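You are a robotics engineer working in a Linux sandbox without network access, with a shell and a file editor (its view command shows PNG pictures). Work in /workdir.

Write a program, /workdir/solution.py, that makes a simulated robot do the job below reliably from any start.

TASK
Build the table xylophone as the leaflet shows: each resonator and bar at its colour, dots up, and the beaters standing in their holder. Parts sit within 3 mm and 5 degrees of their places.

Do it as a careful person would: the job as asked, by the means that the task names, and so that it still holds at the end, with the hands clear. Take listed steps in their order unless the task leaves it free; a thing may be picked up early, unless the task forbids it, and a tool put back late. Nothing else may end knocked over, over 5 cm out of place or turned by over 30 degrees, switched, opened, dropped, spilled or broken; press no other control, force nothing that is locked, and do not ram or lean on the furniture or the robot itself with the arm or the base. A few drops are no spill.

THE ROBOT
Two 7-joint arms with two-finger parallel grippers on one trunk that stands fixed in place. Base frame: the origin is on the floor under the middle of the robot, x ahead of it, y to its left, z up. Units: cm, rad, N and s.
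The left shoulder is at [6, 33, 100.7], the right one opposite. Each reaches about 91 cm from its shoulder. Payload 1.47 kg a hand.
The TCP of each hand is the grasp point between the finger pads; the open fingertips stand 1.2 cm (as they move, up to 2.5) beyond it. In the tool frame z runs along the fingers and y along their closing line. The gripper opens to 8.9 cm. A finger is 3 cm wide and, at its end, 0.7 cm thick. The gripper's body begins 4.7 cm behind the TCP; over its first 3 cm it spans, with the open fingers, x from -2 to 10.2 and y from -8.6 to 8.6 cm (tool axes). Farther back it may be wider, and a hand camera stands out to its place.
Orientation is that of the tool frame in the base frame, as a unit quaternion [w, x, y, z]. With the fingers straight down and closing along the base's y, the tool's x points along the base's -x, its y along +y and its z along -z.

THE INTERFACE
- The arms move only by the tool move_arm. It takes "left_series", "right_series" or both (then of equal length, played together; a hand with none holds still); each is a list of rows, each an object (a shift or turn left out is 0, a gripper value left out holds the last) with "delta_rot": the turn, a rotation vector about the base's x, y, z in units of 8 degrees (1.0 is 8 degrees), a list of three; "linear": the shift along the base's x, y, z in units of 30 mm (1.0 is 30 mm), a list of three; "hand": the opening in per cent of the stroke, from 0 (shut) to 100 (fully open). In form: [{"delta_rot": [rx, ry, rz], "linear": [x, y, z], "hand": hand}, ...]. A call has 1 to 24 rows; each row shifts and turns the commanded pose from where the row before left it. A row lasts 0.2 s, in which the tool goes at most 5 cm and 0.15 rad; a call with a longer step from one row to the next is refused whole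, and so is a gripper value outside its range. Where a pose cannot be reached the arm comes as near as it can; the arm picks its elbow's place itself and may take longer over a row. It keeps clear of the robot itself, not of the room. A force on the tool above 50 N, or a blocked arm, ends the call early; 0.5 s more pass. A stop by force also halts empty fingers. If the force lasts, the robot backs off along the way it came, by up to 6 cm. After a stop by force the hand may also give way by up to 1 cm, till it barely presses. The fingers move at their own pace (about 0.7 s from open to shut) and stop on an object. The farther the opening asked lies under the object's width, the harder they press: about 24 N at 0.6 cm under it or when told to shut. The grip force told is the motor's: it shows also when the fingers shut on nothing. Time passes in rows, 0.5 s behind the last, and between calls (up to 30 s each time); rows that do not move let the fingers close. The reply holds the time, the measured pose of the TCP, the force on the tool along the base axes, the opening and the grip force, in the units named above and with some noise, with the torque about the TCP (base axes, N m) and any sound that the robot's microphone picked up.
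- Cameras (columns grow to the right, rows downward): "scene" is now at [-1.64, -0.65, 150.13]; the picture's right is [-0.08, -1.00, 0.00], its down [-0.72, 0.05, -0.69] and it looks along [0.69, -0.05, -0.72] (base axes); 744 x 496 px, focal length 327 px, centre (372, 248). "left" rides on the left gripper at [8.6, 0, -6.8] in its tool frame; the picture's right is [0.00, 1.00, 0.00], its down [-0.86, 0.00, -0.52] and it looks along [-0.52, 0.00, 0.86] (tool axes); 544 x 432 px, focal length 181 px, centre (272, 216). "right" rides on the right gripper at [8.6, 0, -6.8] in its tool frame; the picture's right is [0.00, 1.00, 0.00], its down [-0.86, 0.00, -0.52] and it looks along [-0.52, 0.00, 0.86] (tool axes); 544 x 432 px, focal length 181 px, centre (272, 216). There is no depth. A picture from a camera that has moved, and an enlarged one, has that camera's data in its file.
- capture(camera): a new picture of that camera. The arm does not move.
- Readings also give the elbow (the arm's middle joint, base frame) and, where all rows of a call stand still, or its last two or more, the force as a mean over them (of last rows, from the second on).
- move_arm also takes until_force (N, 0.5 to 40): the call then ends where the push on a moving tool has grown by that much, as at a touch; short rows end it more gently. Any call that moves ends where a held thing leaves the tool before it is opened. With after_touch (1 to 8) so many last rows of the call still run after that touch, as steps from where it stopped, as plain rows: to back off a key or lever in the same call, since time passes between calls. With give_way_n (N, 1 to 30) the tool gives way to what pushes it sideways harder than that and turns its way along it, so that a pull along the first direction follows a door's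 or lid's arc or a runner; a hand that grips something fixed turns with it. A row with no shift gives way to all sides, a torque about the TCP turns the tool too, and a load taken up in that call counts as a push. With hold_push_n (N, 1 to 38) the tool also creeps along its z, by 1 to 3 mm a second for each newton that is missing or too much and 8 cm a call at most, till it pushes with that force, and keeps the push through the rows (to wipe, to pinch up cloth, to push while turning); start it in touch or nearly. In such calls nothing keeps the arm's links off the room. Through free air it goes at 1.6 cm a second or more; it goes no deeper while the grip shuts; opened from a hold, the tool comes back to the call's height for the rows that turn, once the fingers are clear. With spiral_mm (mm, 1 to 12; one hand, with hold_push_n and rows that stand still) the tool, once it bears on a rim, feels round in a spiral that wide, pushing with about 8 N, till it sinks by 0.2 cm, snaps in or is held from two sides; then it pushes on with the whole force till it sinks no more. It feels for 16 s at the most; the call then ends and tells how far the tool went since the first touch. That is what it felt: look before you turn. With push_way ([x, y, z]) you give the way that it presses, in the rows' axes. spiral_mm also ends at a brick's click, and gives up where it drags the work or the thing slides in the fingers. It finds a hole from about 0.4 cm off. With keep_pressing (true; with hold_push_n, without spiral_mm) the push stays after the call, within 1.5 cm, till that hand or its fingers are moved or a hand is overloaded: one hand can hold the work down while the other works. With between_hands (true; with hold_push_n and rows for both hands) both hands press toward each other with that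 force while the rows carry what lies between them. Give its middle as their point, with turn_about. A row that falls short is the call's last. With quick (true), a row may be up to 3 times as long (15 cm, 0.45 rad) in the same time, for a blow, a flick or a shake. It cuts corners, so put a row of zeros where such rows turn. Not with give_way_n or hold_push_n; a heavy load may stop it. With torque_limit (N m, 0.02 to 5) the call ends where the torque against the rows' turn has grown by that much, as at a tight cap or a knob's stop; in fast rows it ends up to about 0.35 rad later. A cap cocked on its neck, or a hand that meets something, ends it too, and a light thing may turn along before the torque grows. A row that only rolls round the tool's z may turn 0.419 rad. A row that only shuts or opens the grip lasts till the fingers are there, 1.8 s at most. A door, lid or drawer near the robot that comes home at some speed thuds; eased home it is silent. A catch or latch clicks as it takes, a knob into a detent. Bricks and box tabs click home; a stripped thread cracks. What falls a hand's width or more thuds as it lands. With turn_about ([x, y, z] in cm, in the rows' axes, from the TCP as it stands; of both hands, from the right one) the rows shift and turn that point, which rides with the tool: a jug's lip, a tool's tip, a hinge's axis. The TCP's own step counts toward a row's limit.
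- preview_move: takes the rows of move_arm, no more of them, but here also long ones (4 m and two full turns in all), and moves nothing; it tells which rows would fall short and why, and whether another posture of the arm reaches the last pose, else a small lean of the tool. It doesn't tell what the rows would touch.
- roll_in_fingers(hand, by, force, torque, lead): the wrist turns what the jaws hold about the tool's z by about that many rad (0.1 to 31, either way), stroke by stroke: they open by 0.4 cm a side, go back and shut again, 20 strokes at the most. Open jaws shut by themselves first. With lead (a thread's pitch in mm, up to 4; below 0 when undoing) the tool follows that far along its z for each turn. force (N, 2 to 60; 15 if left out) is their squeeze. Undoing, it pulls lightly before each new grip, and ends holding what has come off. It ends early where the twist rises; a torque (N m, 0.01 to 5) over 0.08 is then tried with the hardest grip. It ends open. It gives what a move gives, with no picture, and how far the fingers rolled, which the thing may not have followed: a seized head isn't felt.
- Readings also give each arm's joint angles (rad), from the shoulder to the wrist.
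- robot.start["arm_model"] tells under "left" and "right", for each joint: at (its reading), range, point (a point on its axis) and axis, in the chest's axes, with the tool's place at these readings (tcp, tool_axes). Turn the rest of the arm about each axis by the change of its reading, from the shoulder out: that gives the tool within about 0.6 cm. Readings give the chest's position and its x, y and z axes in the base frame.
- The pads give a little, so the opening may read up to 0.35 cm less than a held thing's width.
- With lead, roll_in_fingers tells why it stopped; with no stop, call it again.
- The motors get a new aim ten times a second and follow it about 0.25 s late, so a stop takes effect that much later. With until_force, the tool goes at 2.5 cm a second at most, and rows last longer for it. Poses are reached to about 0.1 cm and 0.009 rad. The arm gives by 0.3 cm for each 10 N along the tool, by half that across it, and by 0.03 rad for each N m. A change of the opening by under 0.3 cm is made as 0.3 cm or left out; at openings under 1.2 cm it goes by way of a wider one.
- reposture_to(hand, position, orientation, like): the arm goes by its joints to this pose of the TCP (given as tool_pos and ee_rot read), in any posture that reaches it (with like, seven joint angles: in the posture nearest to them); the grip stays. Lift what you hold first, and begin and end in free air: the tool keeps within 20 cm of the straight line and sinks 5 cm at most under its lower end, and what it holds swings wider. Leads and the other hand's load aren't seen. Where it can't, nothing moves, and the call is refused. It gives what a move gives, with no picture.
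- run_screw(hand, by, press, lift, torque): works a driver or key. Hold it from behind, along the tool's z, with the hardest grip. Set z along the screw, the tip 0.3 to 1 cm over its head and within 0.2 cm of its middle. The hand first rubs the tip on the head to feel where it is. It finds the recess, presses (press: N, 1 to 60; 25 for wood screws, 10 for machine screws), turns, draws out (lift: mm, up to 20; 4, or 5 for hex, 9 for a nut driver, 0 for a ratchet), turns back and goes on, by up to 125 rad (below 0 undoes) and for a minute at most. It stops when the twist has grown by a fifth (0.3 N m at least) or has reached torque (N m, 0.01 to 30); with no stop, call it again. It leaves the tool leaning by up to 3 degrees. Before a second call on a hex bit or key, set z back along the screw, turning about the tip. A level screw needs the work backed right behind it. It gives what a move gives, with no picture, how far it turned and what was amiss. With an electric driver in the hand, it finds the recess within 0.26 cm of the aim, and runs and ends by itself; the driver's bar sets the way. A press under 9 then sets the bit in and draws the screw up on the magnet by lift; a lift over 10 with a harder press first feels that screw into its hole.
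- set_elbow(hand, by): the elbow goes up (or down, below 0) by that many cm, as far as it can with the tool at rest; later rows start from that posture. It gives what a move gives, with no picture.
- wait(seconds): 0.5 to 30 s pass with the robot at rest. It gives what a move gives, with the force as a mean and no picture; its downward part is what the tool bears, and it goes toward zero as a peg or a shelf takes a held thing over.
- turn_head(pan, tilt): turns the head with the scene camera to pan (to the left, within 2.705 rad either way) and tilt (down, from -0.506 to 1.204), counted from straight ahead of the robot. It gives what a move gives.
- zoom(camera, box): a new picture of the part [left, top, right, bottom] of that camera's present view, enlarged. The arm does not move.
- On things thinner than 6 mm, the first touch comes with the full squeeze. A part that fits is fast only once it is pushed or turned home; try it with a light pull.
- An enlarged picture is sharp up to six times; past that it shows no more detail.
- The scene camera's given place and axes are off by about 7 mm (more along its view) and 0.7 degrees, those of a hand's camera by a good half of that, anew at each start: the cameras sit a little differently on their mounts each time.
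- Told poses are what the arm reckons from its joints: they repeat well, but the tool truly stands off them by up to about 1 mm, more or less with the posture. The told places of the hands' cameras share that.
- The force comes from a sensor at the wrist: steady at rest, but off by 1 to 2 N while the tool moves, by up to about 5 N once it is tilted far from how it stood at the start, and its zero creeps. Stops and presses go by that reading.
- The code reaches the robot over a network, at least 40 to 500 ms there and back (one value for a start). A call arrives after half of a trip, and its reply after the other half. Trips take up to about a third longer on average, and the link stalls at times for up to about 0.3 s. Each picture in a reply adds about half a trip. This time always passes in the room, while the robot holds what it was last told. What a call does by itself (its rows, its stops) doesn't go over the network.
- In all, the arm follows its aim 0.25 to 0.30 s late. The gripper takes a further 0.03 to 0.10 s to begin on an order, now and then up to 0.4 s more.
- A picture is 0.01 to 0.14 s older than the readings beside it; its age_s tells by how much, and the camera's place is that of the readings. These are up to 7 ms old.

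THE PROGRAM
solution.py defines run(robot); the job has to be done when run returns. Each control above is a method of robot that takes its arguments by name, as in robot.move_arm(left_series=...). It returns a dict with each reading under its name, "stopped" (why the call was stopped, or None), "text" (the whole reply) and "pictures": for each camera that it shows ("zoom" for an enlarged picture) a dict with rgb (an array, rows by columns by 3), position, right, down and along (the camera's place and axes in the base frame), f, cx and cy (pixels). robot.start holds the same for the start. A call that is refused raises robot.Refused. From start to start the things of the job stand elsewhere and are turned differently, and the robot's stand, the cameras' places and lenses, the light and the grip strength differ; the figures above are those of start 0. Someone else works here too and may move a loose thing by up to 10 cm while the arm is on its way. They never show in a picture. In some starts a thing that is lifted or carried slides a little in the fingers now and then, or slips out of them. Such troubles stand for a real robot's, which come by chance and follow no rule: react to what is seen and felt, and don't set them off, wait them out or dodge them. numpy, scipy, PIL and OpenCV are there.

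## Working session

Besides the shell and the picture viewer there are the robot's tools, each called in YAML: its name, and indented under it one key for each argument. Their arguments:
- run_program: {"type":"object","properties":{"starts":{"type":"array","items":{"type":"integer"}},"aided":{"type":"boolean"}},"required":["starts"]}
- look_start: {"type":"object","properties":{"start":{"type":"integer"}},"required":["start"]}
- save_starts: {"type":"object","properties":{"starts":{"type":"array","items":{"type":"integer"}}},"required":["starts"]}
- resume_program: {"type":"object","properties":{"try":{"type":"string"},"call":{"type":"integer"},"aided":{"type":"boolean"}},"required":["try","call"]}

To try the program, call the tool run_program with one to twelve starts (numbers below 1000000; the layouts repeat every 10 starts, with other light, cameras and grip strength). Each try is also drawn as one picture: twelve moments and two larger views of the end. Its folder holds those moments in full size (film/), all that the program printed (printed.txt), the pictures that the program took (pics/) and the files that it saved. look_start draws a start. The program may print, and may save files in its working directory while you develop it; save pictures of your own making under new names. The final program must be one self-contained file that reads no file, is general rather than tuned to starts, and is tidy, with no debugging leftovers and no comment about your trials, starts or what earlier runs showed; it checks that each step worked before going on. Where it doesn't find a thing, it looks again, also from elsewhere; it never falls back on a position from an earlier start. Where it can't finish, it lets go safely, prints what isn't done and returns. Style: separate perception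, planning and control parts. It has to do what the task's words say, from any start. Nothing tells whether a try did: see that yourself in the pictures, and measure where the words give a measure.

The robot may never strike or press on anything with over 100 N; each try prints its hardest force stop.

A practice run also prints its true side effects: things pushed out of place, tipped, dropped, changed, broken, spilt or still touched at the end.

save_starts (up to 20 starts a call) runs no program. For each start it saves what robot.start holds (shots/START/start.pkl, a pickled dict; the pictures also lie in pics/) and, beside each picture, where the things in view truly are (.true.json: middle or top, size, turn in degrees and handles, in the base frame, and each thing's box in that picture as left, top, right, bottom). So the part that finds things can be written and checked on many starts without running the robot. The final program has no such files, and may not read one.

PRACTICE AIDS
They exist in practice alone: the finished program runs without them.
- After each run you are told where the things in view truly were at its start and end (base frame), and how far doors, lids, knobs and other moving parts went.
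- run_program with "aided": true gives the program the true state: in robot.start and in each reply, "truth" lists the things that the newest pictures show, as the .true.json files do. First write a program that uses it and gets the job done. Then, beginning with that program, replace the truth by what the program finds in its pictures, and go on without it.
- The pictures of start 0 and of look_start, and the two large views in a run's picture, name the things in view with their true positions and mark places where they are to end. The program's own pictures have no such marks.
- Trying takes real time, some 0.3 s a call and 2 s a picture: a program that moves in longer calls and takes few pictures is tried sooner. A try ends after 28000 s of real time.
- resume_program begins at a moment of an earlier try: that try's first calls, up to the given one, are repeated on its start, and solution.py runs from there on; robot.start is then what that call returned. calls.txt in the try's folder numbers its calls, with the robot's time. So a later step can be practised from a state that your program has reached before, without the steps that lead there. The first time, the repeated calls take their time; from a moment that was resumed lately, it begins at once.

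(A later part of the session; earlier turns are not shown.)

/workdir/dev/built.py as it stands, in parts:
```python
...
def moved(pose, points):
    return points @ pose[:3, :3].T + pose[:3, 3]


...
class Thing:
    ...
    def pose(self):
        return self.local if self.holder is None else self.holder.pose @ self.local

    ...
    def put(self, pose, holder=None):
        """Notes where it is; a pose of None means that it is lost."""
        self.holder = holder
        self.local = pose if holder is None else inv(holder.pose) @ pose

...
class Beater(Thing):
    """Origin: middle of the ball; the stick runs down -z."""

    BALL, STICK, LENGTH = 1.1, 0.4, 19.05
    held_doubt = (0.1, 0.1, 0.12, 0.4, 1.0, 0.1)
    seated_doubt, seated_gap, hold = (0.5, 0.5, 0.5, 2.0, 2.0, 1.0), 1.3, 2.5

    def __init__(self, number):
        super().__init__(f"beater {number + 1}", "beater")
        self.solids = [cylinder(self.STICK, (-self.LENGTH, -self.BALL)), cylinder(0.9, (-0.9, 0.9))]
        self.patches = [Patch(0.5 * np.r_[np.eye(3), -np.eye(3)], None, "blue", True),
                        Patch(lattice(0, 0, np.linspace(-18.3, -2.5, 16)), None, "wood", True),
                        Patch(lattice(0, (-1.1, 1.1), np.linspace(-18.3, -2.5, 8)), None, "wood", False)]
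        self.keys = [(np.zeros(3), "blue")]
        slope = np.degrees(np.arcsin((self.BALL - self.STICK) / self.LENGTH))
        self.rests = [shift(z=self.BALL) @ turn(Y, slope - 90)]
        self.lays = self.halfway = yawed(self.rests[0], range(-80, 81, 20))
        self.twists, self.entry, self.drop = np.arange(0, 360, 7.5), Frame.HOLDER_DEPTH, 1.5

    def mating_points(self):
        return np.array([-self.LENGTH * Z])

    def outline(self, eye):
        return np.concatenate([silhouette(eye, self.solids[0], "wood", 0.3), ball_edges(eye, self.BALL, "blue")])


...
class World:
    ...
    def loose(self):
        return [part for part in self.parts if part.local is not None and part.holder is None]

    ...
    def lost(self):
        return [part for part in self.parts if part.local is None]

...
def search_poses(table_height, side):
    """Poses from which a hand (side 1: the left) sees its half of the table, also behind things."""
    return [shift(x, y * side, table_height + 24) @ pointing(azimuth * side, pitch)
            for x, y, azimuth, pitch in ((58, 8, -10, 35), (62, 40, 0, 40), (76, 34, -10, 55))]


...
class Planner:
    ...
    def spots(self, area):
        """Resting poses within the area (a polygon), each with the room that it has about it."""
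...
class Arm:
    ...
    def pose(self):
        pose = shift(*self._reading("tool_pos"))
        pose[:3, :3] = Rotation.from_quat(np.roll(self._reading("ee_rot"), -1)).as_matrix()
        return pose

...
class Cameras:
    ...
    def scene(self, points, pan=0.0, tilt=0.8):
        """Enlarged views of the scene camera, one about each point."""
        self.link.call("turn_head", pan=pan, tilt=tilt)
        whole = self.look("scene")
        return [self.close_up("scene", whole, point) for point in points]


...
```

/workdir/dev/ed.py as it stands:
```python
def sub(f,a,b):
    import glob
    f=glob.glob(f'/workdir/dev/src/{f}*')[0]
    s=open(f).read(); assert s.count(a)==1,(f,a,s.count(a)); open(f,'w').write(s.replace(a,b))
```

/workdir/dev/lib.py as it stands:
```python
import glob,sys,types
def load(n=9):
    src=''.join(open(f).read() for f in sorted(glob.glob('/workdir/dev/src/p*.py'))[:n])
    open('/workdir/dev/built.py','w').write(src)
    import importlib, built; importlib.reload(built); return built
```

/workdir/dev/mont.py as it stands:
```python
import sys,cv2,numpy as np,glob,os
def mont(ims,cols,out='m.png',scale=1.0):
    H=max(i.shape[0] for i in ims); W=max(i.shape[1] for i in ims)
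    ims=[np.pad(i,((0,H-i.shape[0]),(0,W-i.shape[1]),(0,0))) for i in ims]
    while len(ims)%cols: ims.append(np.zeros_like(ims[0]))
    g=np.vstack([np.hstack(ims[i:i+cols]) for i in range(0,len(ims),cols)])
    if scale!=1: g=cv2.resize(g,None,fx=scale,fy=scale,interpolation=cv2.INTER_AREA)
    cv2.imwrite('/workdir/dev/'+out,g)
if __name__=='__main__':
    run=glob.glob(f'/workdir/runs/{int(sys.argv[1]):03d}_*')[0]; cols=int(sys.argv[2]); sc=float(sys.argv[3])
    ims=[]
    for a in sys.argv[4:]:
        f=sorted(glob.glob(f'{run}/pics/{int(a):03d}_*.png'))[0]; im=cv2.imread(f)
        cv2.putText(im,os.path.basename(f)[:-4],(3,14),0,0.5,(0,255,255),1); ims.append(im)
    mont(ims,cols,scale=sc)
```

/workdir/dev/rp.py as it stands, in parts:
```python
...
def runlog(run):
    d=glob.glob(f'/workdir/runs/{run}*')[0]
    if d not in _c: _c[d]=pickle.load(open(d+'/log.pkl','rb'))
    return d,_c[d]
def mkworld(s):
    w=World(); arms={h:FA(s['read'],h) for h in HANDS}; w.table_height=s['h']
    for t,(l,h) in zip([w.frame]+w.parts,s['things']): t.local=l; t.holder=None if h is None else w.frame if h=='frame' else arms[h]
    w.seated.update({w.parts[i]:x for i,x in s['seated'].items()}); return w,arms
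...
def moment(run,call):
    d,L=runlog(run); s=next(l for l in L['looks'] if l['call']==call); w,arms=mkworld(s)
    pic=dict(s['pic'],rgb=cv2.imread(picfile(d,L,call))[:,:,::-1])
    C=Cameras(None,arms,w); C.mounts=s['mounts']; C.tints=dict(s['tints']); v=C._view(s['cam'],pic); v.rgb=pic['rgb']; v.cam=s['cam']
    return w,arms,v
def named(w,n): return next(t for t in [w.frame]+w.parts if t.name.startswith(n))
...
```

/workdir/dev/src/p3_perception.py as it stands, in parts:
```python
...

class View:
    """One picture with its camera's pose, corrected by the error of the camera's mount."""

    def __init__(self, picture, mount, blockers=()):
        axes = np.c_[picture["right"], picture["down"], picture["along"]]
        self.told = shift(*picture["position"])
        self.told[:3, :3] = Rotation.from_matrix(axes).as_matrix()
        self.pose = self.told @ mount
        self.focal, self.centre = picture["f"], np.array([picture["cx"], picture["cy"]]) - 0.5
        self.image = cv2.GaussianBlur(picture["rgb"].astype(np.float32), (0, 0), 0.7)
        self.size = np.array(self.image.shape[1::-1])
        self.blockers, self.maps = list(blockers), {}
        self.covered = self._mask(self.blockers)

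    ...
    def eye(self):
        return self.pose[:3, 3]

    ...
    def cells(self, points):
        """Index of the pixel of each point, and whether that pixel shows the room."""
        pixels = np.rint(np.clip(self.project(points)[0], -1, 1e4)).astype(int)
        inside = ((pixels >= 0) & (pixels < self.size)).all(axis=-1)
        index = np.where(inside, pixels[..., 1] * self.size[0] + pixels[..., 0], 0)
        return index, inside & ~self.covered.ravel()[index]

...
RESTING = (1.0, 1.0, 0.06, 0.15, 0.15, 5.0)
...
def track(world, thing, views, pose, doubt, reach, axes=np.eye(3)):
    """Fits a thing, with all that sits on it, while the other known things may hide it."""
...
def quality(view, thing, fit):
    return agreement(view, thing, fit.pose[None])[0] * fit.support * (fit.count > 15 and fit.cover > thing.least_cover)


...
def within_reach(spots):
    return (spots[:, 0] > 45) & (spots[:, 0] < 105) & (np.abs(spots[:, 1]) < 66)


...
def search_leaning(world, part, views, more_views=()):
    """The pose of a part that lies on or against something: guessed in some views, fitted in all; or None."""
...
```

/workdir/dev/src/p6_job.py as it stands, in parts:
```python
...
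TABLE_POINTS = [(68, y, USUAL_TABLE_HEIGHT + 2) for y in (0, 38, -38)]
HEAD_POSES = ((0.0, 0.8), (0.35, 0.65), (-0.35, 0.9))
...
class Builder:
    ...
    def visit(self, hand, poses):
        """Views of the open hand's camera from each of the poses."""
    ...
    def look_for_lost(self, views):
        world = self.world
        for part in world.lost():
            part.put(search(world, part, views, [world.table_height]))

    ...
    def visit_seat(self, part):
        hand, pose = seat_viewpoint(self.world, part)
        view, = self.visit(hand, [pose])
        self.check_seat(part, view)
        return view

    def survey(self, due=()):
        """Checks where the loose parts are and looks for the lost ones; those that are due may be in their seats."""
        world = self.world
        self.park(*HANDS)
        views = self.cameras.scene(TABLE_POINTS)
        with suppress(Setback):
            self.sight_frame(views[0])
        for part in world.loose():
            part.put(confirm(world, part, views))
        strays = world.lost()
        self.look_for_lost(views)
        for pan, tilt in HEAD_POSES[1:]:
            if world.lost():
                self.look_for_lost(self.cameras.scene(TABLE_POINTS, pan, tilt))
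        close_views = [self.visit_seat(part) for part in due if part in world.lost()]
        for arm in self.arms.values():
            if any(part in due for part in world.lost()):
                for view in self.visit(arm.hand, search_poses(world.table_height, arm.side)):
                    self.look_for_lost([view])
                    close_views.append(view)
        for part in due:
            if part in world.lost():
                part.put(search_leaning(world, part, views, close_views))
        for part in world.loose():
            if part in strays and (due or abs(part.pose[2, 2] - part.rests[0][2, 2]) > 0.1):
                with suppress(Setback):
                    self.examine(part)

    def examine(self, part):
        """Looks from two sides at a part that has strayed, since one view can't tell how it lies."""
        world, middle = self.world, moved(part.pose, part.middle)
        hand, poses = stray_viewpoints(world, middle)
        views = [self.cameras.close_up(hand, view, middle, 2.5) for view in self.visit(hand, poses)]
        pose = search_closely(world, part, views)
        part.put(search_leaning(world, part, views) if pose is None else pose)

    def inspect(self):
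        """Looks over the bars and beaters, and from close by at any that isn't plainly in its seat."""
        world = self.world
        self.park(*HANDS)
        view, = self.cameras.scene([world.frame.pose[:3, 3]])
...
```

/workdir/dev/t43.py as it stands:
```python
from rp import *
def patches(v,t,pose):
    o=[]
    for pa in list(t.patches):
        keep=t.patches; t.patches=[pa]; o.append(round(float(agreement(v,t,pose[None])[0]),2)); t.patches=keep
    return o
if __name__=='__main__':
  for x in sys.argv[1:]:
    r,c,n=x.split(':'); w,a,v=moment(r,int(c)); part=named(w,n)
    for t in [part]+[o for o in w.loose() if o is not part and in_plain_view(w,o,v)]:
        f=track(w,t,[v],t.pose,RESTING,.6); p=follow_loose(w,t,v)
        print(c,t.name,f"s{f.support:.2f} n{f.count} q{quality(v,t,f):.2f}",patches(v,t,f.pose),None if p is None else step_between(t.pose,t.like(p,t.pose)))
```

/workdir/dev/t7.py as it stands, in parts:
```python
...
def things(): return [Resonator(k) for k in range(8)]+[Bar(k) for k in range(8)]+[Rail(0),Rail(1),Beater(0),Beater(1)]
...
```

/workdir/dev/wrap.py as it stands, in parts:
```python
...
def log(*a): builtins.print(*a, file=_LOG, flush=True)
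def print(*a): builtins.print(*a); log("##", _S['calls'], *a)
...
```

```bash
cd /workdir/dev; grep -E "^(==|##|--)|look scene" ../runs/029_start63/out.txt | cut -c1-110 | awk '/look scene/{printf "%s ",$1;next}{print ""; printf "%s",$0}' | cut -c1-200 | head -40; cat sv.py; python3 - <<'E'
from rp import *
d,L=runlog('029_start63')
for c,s in sorted(L['states'].items())[:30:4]:
    w,a=mkworld(s); print(c,[p.name for p in w.lost()])
E
```

```text
4 5 21 22 24 25 26 27 29 30 31 32 34 35 36 37 
-- 44 exam pink bar [ 75.01 -38.93  73.85] z[-0.  0. -1.] -> [ 79.82 -32.9   75.46] z[0. 0. 1.]  1s48 49 50 51 53 54 55 56 58 59 60 61 
-- 80 exam orange resonator [67.14 33.52 81.18] z[-0. -0.  1.] -> [67.07 33.36 81.28] z[ 0. -0.  1.]  1s
-- 89 exam orange bar [ 75.31 -38.93  73.85] z[ 0.  0. -1.] -> [ 77.47 -38.97  75.4 ] z[ 0. -0.  1.]  1s
== 89 cpu48 red resonator left c0.3/0.0  pick [ 56.96 -32.11  83.57] az-43.0 p50.0 r0.0 o5.0 place [76.7  15.9
== 112 cpu48 orange resonator left c0.4/0.0  pick [66.23 33.49 82.79] az-8.6 p50.0 r-0.0 o5.0 place [77.19 11.
== 133 cpu49 yellow resonator right c0.4/0.0  pick [ 59.26 -48.11  81.86] az-4.0 p50.0 r-0.0 o5.0 place [77.66
== 156 cpu50 green resonator left c0.5/0.0  pick [52.49 36.88 81.47] az-2.0 p50.0 r-0.0 o5.0 place [77.84  3.4
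== 179 cpu51 teal resonator right c0.4/0.0  pick [ 60.6  -26.47  80.76] az17.5 p50.0 r-0.0 o5.0 place [78.38 -
== 200 cpu52 blue resonator left c0.4/0.0  pick [56.88 42.66 80.16] az4.4 p50.0 r0.0 o5.0 place [78.58 -4.91 8
== 221 cpu53 purple resonator right c0.5/0.0  pick [ 61.01 -39.62  79.66] az-1.2 p50.0 r-0.0 o5.0 place [78.92
== 242 cpu54 pink resonator right c0.4/0.0  pick [58.42 25.75 79.38] az37.0 p50.0 r-0.0 o5.0 place [ 79.42 -14
== 263 cpu55 pin rail 1 left c0.5/0.0  pick [59.74 -0.11 78.53] az1.3 p57.9 r-0.0 o6.2 place [82.8   1.3  88.0
== 289 cpu56 pin rail 2 right c0.4/0.0  pick [55.47 -0.05 78.52] az0.8 p58.0 r-0.0 o6.2 place [73.24  0.51 87.
== 313 cpu59 beater 1 right c1.3/0.0 STAGE pick [ 65.1  -11.81  76.82] az85.8 p41.9 r-0.0 o3.2 place [57.36 23
== 332 cpu61 beater 2 left c2.3/0.6 STAGE pick [65.78 18.67 76.68] az-90.9 p52.0 r0.0 o3.2 place [ 58.95 -24.0
== 352 cpu61 red bar left c0.3/0.0  pick [71.93 26.5  76.92] az-4.0 p55.9 r-0.0 o4.5 place [76.47 15.39 88.27]
== 371 cpu62 orange bar right c0.6/0.0  pick [ 76.43 -39.13  77.08] az-1.3 p55.7 r0.0 o4.5 place [76.75 11.23 
== 390 cpu63 yellow bar left c0.6/0.0  pick [71.51 38.37 76.89] az0.4 p55.9 r0.0 o4.5 place [77.1   7.11 88.42
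== 412 cpu64 green bar right c0.5/0.0  pick [ 74.  -26.6  76.9] az3.6 p55.9 r-0.0 o4.5 place [77.46  3.01 88.5
== 434 cpu66 teal bar right c0.5/0.0  pick [ 74.77 -45.08  76.97] az-6.1 p55.9 r-0.1 o4.5 place [77.85 -1.12 8
== 455 cpu67 blue bar left c0.6/0.0  pick [82.31 32.94 76.95] az1.0 p55.9 r0.0 o4.5 place [78.2  -5.29 88.57] 
== 475 cpu68 purple bar left c1.0/0.1  pick [71.88 44.2  76.89] az-3.4 p55.9 r0.0 o4.5 place [77.02 -9.5  88.6
== 497 cpu69 pink bar right c0.4/0.0  pick [ 78.83 -32.91  77.05] az-2.7 p55.8 r0.1 o4.5 place [ 78.91 -13.54 
== 529 cpu71 beater 1 right c1.1/0.0  pick [57.4  23.29 76.85] az79.8 p41.9 r-0.1 o3.2 place [ 82.07 -20.04  8
== 555 cpu72 beater 2 right c1.8/0.0  pick [ 59.89 -29.02  76.83] az-80.5 p41.9 r0.4 o3.2 place [ 75.   -21.38
## 583 Trying again: the beater 2 isn't in its seat.587 588 589 590 
-- 597 exam beater 2 [105.72 -26.99  74.97] z[ 0.98 -0.21  0.04] -> None 14s
## 597 Stopped: no way was found for the beater 2.
## 599 Not in place: beater 2
# survey regression on logged runs: sv.py RUN...
from rp import *
import re
for r in sys.argv[1:]:
    d,L=runlog(r); cs=[l['call'] for l in L['looks'] if l['cam']=='scene' and l['pic']['f']>500 and not np.allclose(l['mounts']['scene'],np.eye(4))][:3]
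    V=[moment(r,c)[2] for c in cs]; w=moment(r,cs[0])[0]; t=time.time(); o=[]
    for p in w.lost():
        pose=search(w,p,V,[w.table_height])
        if pose is None: o.append(p.name+' LOST'); continue
        p.put(pose); q=max(quality(v,p,track(w,p,[v],pose,RESTING,.5)) for v in V)
        if q<0.7 or isinstance(p,Beater): o.append(f"{p.name} {q:.2f} {pose[:2,3]} {heading(pose[:3,2]):.0f}")
    print(r,round(time.time()-t),o)
89 []
179 []
263 []
352 []
434 []
529 []
```

```bash
cd /workdir/dev; cat > t53.py <<'E'
from rp import *
from t43 import patches
r=sys.argv[1]; d,L=runlog(r); cs=[int(c) for c in sys.argv[2].split(',')]
wt,_=mkworld(L['states'][min(L['states'])])
ims=[]
for c in cs:
    w,a,v=moment(r,c); print(c,'tint',L['looks'][[l['call'] for l in L['looks']].index(c)]['tints'].get('scene'))
    for t in wt.parts:
        if t.local is None or not any(k in t.name for k in sys.argv[3:]): continue
        if v.cells(t.pose[None,:3,3])[1][0]:
            f=track(wt,t,[v],t.pose,RESTING,.6); P=moved(f.pose,t.patches[0].points); hsv=cv2.cvtColor(v.image.reshape(-1,1,3)[v.cells(P)[0]],cv2.COLOR_RGB2HSV)[:,0]
            print('  ',t.name,f"s{f.support:.2f} n{f.count} q{quality(v,t,f):.2f}",patches(v,t,f.pose)[:4],'hsv',np.median(hsv,0))
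    ims.append(v.rgb[:,:,::-1].copy())
mont(ims,2)
E
OMP_NUM_THREADS=1 python3 t53.py 029_start63 26,27 orange "pink bar" red yellow
```

```text
26 tint [154.1  156.01 150.76]
   orange resonator s0.36 n39 q0.22 [0.06, 1.03, 0.95, 1.03] hsv [34.04  0.7   1.32]
   red bar s0.98 n213 q1.01 [1.02, 1.03, 0.0, 0.0] hsv [4.08 0.7  1.15]
   yellow bar s0.98 n180 q0.77 [0.54, 1.03, 0.0, 0.0] hsv [57.15  0.68  1.33]
27 tint [154.1  156.01 150.76]
   red resonator s0.94 n103 q0.89 [0.82, 1.03, 0.92, 0.99] hsv [3.51 0.63 1.23]
   yellow resonator s0.77 n84 q0.66 [0.48, 1.03, 0.9, 0.97] hsv [58.34  0.5   1.29]
   orange bar s0.82 n185 q0.26 [0.04, 1.03, 0.0, 0.0] hsv [34.45  0.69  1.28]
   pink bar s0.83 n161 q0.48 [0.32, 1.03, 0.0, 0.0] hsv [313.76   0.16   1.28]
```

View /workdir/dev/m.png

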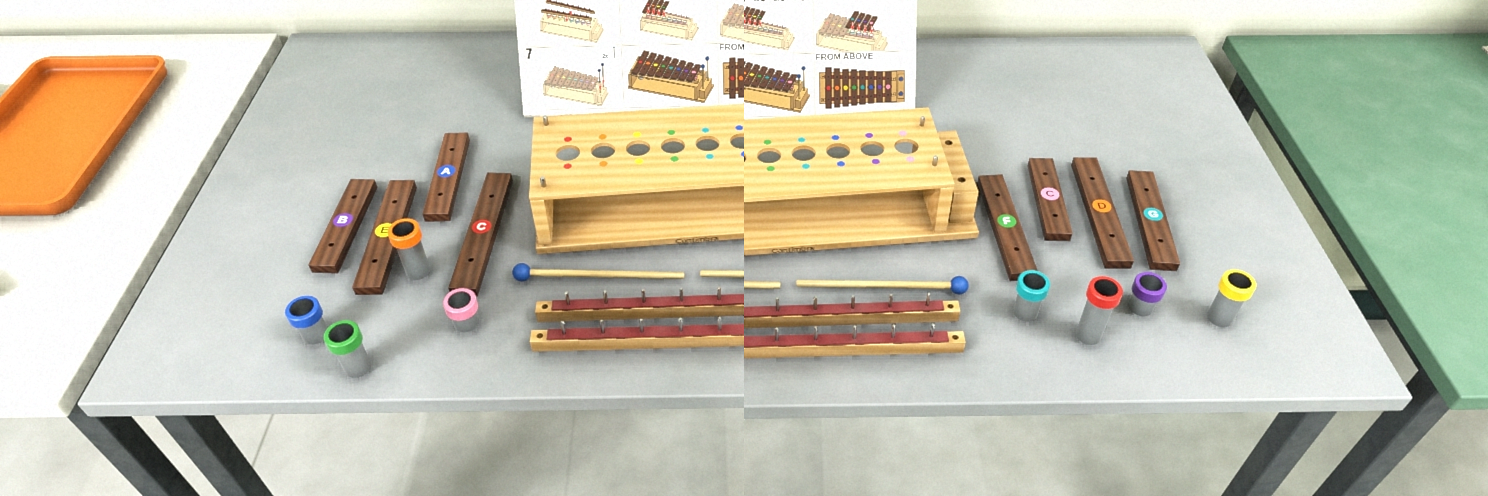

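```bash
cd /workdir/dev; cat > t54.py <<'E'
from rp import *
from t43 import patches
rows=[]
for d in sorted(glob.glob('/workdir/runs/02[3689]*')+glob.glob('/workdir/runs/02[12]*')):
    run=d.split('/')[-1]
    try: d,L=runlog(run)
    except Exception: continue
    lines=open(d+'/out.txt').read().split('\n'); wt,_=mkworld(L['states'][min(L['states'])])
    for name in ('orange resonator','orange bar','pink bar','pink resonator','yellow bar'):
        i=next((i for i,l in enumerate(lines) if l.startswith('== ') and name in l),None)
        if i is None: continue
        c=[int(x.split()[0]) for x in lines[i+1:i+30] if ' look ' in x][0]
        cs=[l['call'] for l in L['looks'] if l['cam']=='scene' and l['pic']['f']>500 and not np.allclose(l['mounts']['scene'],np.eye(4))][:3]
        for cc in [c,cs[1] if named(wt,name).pose[1,3]>0 else cs[2]]:
            w,a,v=moment(run,cc); w=w if cc==c else wt; t=named(w,name)
            f=track(w,t,[v],t.pose,RESTING,.6); idx=v.cells(moved(f.pose,t.patches[0].points))[0]
            rows.append((run,cc,v.cam,name,np.median(v.rgb.reshape(-1,3)[idx],0),patches(v,t,f.pose)[0],f.support,quality(v,t,f)))
pickle.dump(rows,open('/tmp/c.pkl','wb'))
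print(len(rows),sum(r[4][0]>240 for r in rows))
for r in rows:
    if r[5]<.62 and r[6]>.2: print(r[0],r[1],r[2],r[3],r[4],'p%.2f s%.2f q%.2f'%r[5:])
E
OMP_NUM_THREADS=1 timeout 570 python3 t54.py
```

```text
426 36
029_start63 26 scene orange resonator [255.  180.5  67. ] p0.06 s0.36 q0.22
029_start63 27 scene orange bar [255. 183.  75.] p0.04 s0.82 q0.26
029_start63 27 scene pink bar [255. 218. 244.] p0.32 s0.83 q0.48
029_start63 26 scene yellow bar [255.  252.   77.5] p0.54 s0.98 q0.77
```

```bash
cd /workdir/dev; PYTHONPATH=. python3 - <<'E'
from ed import sub
sub('p3','''class View:
''','''def unclipped(rgb):
    """Gives back the red that overexposure cuts off, without which orange would look yellow."""
    red, green, blue = cv2.split(rgb.astype(np.float32))
    cut = (red > 248) & (green < 205) & (blue < 100)
    return cv2.merge([np.where(cut, np.maximum(red, 1.8 * green), red), green, blue])


class View:
''')
sub('p3','cv2.GaussianBlur(picture["rgb"].astype(np.float32), (0, 0), 0.7)','cv2.GaussianBlur(unclipped(picture["rgb"]), (0, 0), 0.7)')
sub('p3','(spots[:, 0] < 105)','(spots[:, 0] < 100)')
sub('p2','(0.5, 0.5, 0.5, 2.0, 2.0, 1.0), 1.3, 2.5','(0.5, 0.5, 0.5, 2.0, 2.0, 1.0), 1.8, 2.5')
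s=open('src/p6_job.py').read()
a=s.index('        strays = world.lost()\n'); b=s.index('    def examine(self')
s=s[:a]+'''        strays = world.lost()
        self.look_for_lost(views)
        for pan, tilt in HEAD_POSES[1:]:
            if world.lost():
                self.look_for_lost(self.cameras.scene(TABLE_POINTS, pan, tilt))
        self.examine_finds(strays, thorough=bool(due))
        strays = world.lost()
        self.search_by_hand(due, views)
        self.examine_finds(strays, thorough=True)

    def search_by_hand(self, due, scene_views):
        """Looks for due parts that are lost: in their seats, behind things, and leaning on things."""
        world = self.world
        views = [self.visit_seat(part) for part in due if part in world.lost()]
        for arm in self.arms.values():
            if any(part in due for part in world.lost()):
                for view in self.visit(arm.hand, search_poses(world.table_height, arm.side)):
                    self.look_for_lost([view])
                    views.append(view)
        for part in due:
            if part in world.lost():
                part.put(search_leaning(world, part, scene_views, views))

    def examine_finds(self, strays, thorough):
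        """Examines the strays that have turned up; unless thorough, only those that don't lie the usual way."""
        for part in self.world.loose():
            if part in strays and (thorough or abs(part.pose[2, 2] - part.rests[0][2, 2]) > 0.1):
                with suppress(Setback):
                    self.examine(part)

'''+s[b:]
open('src/p6_job.py','w').write(s)
E
export OMP_NUM_THREADS=1; python3 t53.py 029_start63 26,27 orange "pink bar"; python3 sv.py 029_start63 029_start60 029_start62 028_start54
```

```text
26 tint [154.1  156.01 150.76]
   orange resonator s0.89 n97 q0.88 [0.98, 1.03, 1.03, 1.03] hsv [25.67  0.77  1.61]
27 tint [154.1  156.01 150.76]
   orange bar s0.99 n224 q0.95 [1.03, 1.03, 0.0, 0.0] hsv [24.69  0.76  1.63]
   pink bar s0.83 n161 q0.48 [0.32, 1.03, 0.0, 0.0] hsv [313.76   0.16   1.28]
029_start63 16 ['yellow resonator 0.61 [ 59.79 -48.19] -12', 'pink bar 0.47 [ 79.78 -32.92] 5', 'beater 1 0.84 [ 64.59 -19.17] -93', 'beater 2 0.66 [65.91 20.8 ] 89']
029_start60 9 ['beater 1 0.81 [68.67 21.39] 81', 'beater 2 0.76 [ 69.58 -19.  ] -86']
029_start62 8 ['beater 1 0.89 [65.37 19.75] 91', 'beater 2 0.85 [ 65.77 -19.97] -88']
028_start54 10 ['beater 1 0.89 [66.14 19.31] 106', 'beater 2 0.76 [ 67.86 -20.6 ] -83']
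```

```bash
cd /workdir/dev; python3 - <<'E'
from rp import *
T=[]
for d in sorted(glob.glob('/workdir/runs/02*')):
    try: L=pickle.load(open(d+'/log.pkl','rb'))
    except Exception: continue
    T+=list(L['end']['tints'].values())
T=np.array(T); print(len(T)); 
for n,x in (('G',T[:,1]),('R/G',T[:,0]/T[:,1]),('B/G',T[:,2]/T[:,1]),('min(R,B)/G',T[:,[0,2]].min(1)/T[:,1])): print(n,np.percentile(x,[0,5,50,95,100]))
w,a,v=moment('029_start63',27); wt,_=mkworld(runlog('029_start63')[1]['states'][89]); t=named(wt,'pink bar')
f=track(wt,t,[v],t.pose,RESTING,.6); print(v.rgb.reshape(-1,3)[v.cells(moved(f.pose,t.patches[0].points))[0]].tolist())
w,a,v=moment('029_start62',27); wt,_=mkworld(runlog('029_start62')[1]['states'][27]); t=named(wt,'pink bar')
f=track(wt,t,[v],t.pose,RESTING,.6); print(v.rgb.reshape(-1,3)[v.cells(moved(f.pose,t.patches[0].points))[0]].tolist()[:4])
E
```

```text
186
G [ 69.28  86.65 112.01 132.78 181.2 ]
R/G [0.89 0.91 0.97 1.02 1.09]
B/G [0.85 0.88 0.94 0.99 1.02]
min(R,B)/G [0.85 0.88 0.93 0.97 0.99]
[[255, 221, 246], [255, 217, 246], [255, 220, 244], [255, 218, 245], [255, 218, 237], [255, 220, 245], [255, 216, 243], [255, 214, 243], [255, 220, 244], [255, 216, 244], [255, 220, 242], [255, 218, 245]]
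[[199, 112, 116], [200, 112, 116], [202, 110, 115], [201, 110, 115]]
```

```bash
cd /workdir/dev; ls; grep -n "def unclipped" -A25 src/p3*
```

```text
b1.py
b2.py
b3.py
b4.py
b5.py
b6.py
b7.py
ba.pkl
base9.txt
built.py
c1.py
cal.pkl
data.py
e1.py
e2.py
e3.py
e4.py
e5.py
e6.py
e7.py
ed.py
harness.py
k2.py
k3.py
kin.py
lay.pkl
lib.py
m.png
m1.png
m2.png
meas.py
mk.py
mont.py
new9.txt
new9b.txt
new9c_a.txt
new9c_b.txt
new9d_a.txt
new9d_b.txt
o1
o1.txt
o2
o2.txt
ov.py
rp.py
rv.py
sm.py
src
src_v1
src_v2
src_v3
src_v4
src_v5
src_v6
src_v7
sv.py
t1.py
t10.py
t11.py
t12.py
t13.py
t14.py
t15.py
t16.py
t17.py
t18.py
t19.py
t2.py
t20.py
t21.py
t22.py
t23.py
t24.py
t25.py
t26.py
t27.py
t28.py
t29.py
t3.py
t30.py
t31.py
t32.py
t32_a.pkl
t32_b.pkl
t33.py
t34.py
t35.py
t36.py
t37.py
t38.py
t39.py
t4.py
t40.py
t41.py
t42.py
t43.py
t44.py
t45.py
t46.py
t47.py
t48.py
t49.py
t5.py
t50.py
t51.py
t52.py
t53.py
t54.py
t6.py
t7.py
t8.py
t9.py
tr.sh
viz.py
wrap.py
xlib.py
zv.py
22:def unclipped(rgb):
23-    """Gives back the red that overexposure cuts off, without which orange would look yellow."""
24-    red, green, blue = cv2.split(rgb.astype(np.float32))
25-    cut = (red > 248) & (green < 205) & (blue < 100)
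26-    return cv2.merge([np.where(cut, np.maximum(red, 1.8 * green), red), green, blue])
27-
28-
29-class View:
30-    """One picture with its camera's pose, corrected by the error of the camera's mount."""
31-
32-    def __init__(self, picture, mount, blockers=()):
33-        axes = np.c_[picture["right"], picture["down"], picture["along"]]
34-        self.told = shift(*picture["position"])
35-        self.told[:3, :3] = Rotation.from_matrix(axes).as_matrix()
36-        self.pose = self.told @ mount
37-        self.focal, self.centre = picture["f"], np.array([picture["cx"], picture["cy"]]) - 0.5
38-        self.image = cv2.GaussianBlur(unclipped(picture["rgb"]), (0, 0), 0.7)
39-        self.size = np.array(self.image.shape[1::-1])
40-        self.blockers, self.maps = list(blockers), {}
41-        self.covered = self._mask(self.blockers)
42-
43-    @property
44-    def eye(self):
45-        return self.pose[:3, 3]
46-
47-    def project(self, points):
```

```bash
cd /workdir/dev; cat mk.py; cat t53.py; cat sv.py; wc -l src/*
```

```text
"""mk.py [final | RUN CALL]"""
import glob,sys,pickle,base64
src=''.join(open(f).read() for f in sorted(glob.glob('/workdir/dev/src/p*.py')))
test=None
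if sys.argv[1:2]==['test']: test=sys.argv[2]; del sys.argv[1:3]
if sys.argv[1:]!=['final']:
    res='RESUME=None\n'
    if sys.argv[1:]:
        L=pickle.load(open(glob.glob(f'/workdir/runs/{sys.argv[1]}*')[0]+'/log.pkl','rb')); s=L['states'][int(sys.argv[2])]; s['model']=L['model']
        res=f"import base64,pickle\nRESUME=pickle.loads(base64.b64decode({base64.b64encode(pickle.dumps(s))!r}))\n"
    src+='\n'+res+open('/workdir/dev/wrap.py').read()
if test: src+=f"\nTEST={test.split(':')[0]!r}\nRATE,MOST,KINDS={test.split(':')[1] if ':' in test else '0.25,4,[str()]'}\n"+open('/workdir/dev/harness.py').read()
open('/workdir/solution.py','w').write(src); compile(src,'s','exec')
from rp import *
from t43 import patches
r=sys.argv[1]; d,L=runlog(r); cs=[int(c) for c in sys.argv[2].split(',')]
wt,_=mkworld(L['states'][min(L['states'])])
ims=[]
for c in cs:
    w,a,v=moment(r,c); print(c,'tint',L['looks'][[l['call'] for l in L['looks']].index(c)]['tints'].get('scene'))
    for t in wt.parts:
        if t.local is None or not any(k in t.name for k in sys.argv[3:]): continue
        if v.cells(t.pose[None,:3,3])[1][0]:
            f=track(wt,t,[v],t.pose,RESTING,.6); P=moved(f.pose,t.patches[0].points); hsv=cv2.cvtColor(v.image.reshape(-1,1,3)[v.cells(P)[0]],cv2.COLOR_RGB2HSV)[:,0]
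            print('  ',t.name,f"s{f.support:.2f} n{f.count} q{quality(v,t,f):.2f}",patches(v,t,f.pose)[:4],'hsv',np.median(hsv,0))
    ims.append(v.rgb[:,:,::-1].copy())
mont(ims,2)
# survey regression on logged runs: sv.py RUN...
from rp import *
import re
for r in sys.argv[1:]:
    d,L=runlog(r); cs=[l['call'] for l in L['looks'] if l['cam']=='scene' and l['pic']['f']>500 and not np.allclose(l['mounts']['scene'],np.eye(4))][:3]
    V=[moment(r,c)[2] for c in cs]; w=moment(r,cs[0])[0]; t=time.time(); o=[]
    for p in w.lost():
        pose=search(w,p,V,[w.table_height])
        if pose is None: o.append(p.name+' LOST'); continue
        p.put(pose); q=max(quality(v,p,track(w,p,[v],pose,RESTING,.5)) for v in V)
        if q<0.7 or isinstance(p,Beater): o.append(f"{p.name} {q:.2f} {pose[:2,3]} {heading(pose[:3,2]):.0f}")
    print(r,round(time.time()-t),o)
   155 src/p1_geometry.py
   447 src/p2_things.py
   444 src/p3_perception.py
   509 src/p4_planning.py
   160 src/p5_control.py
   429 src/p6_job.py
  2144 total
```

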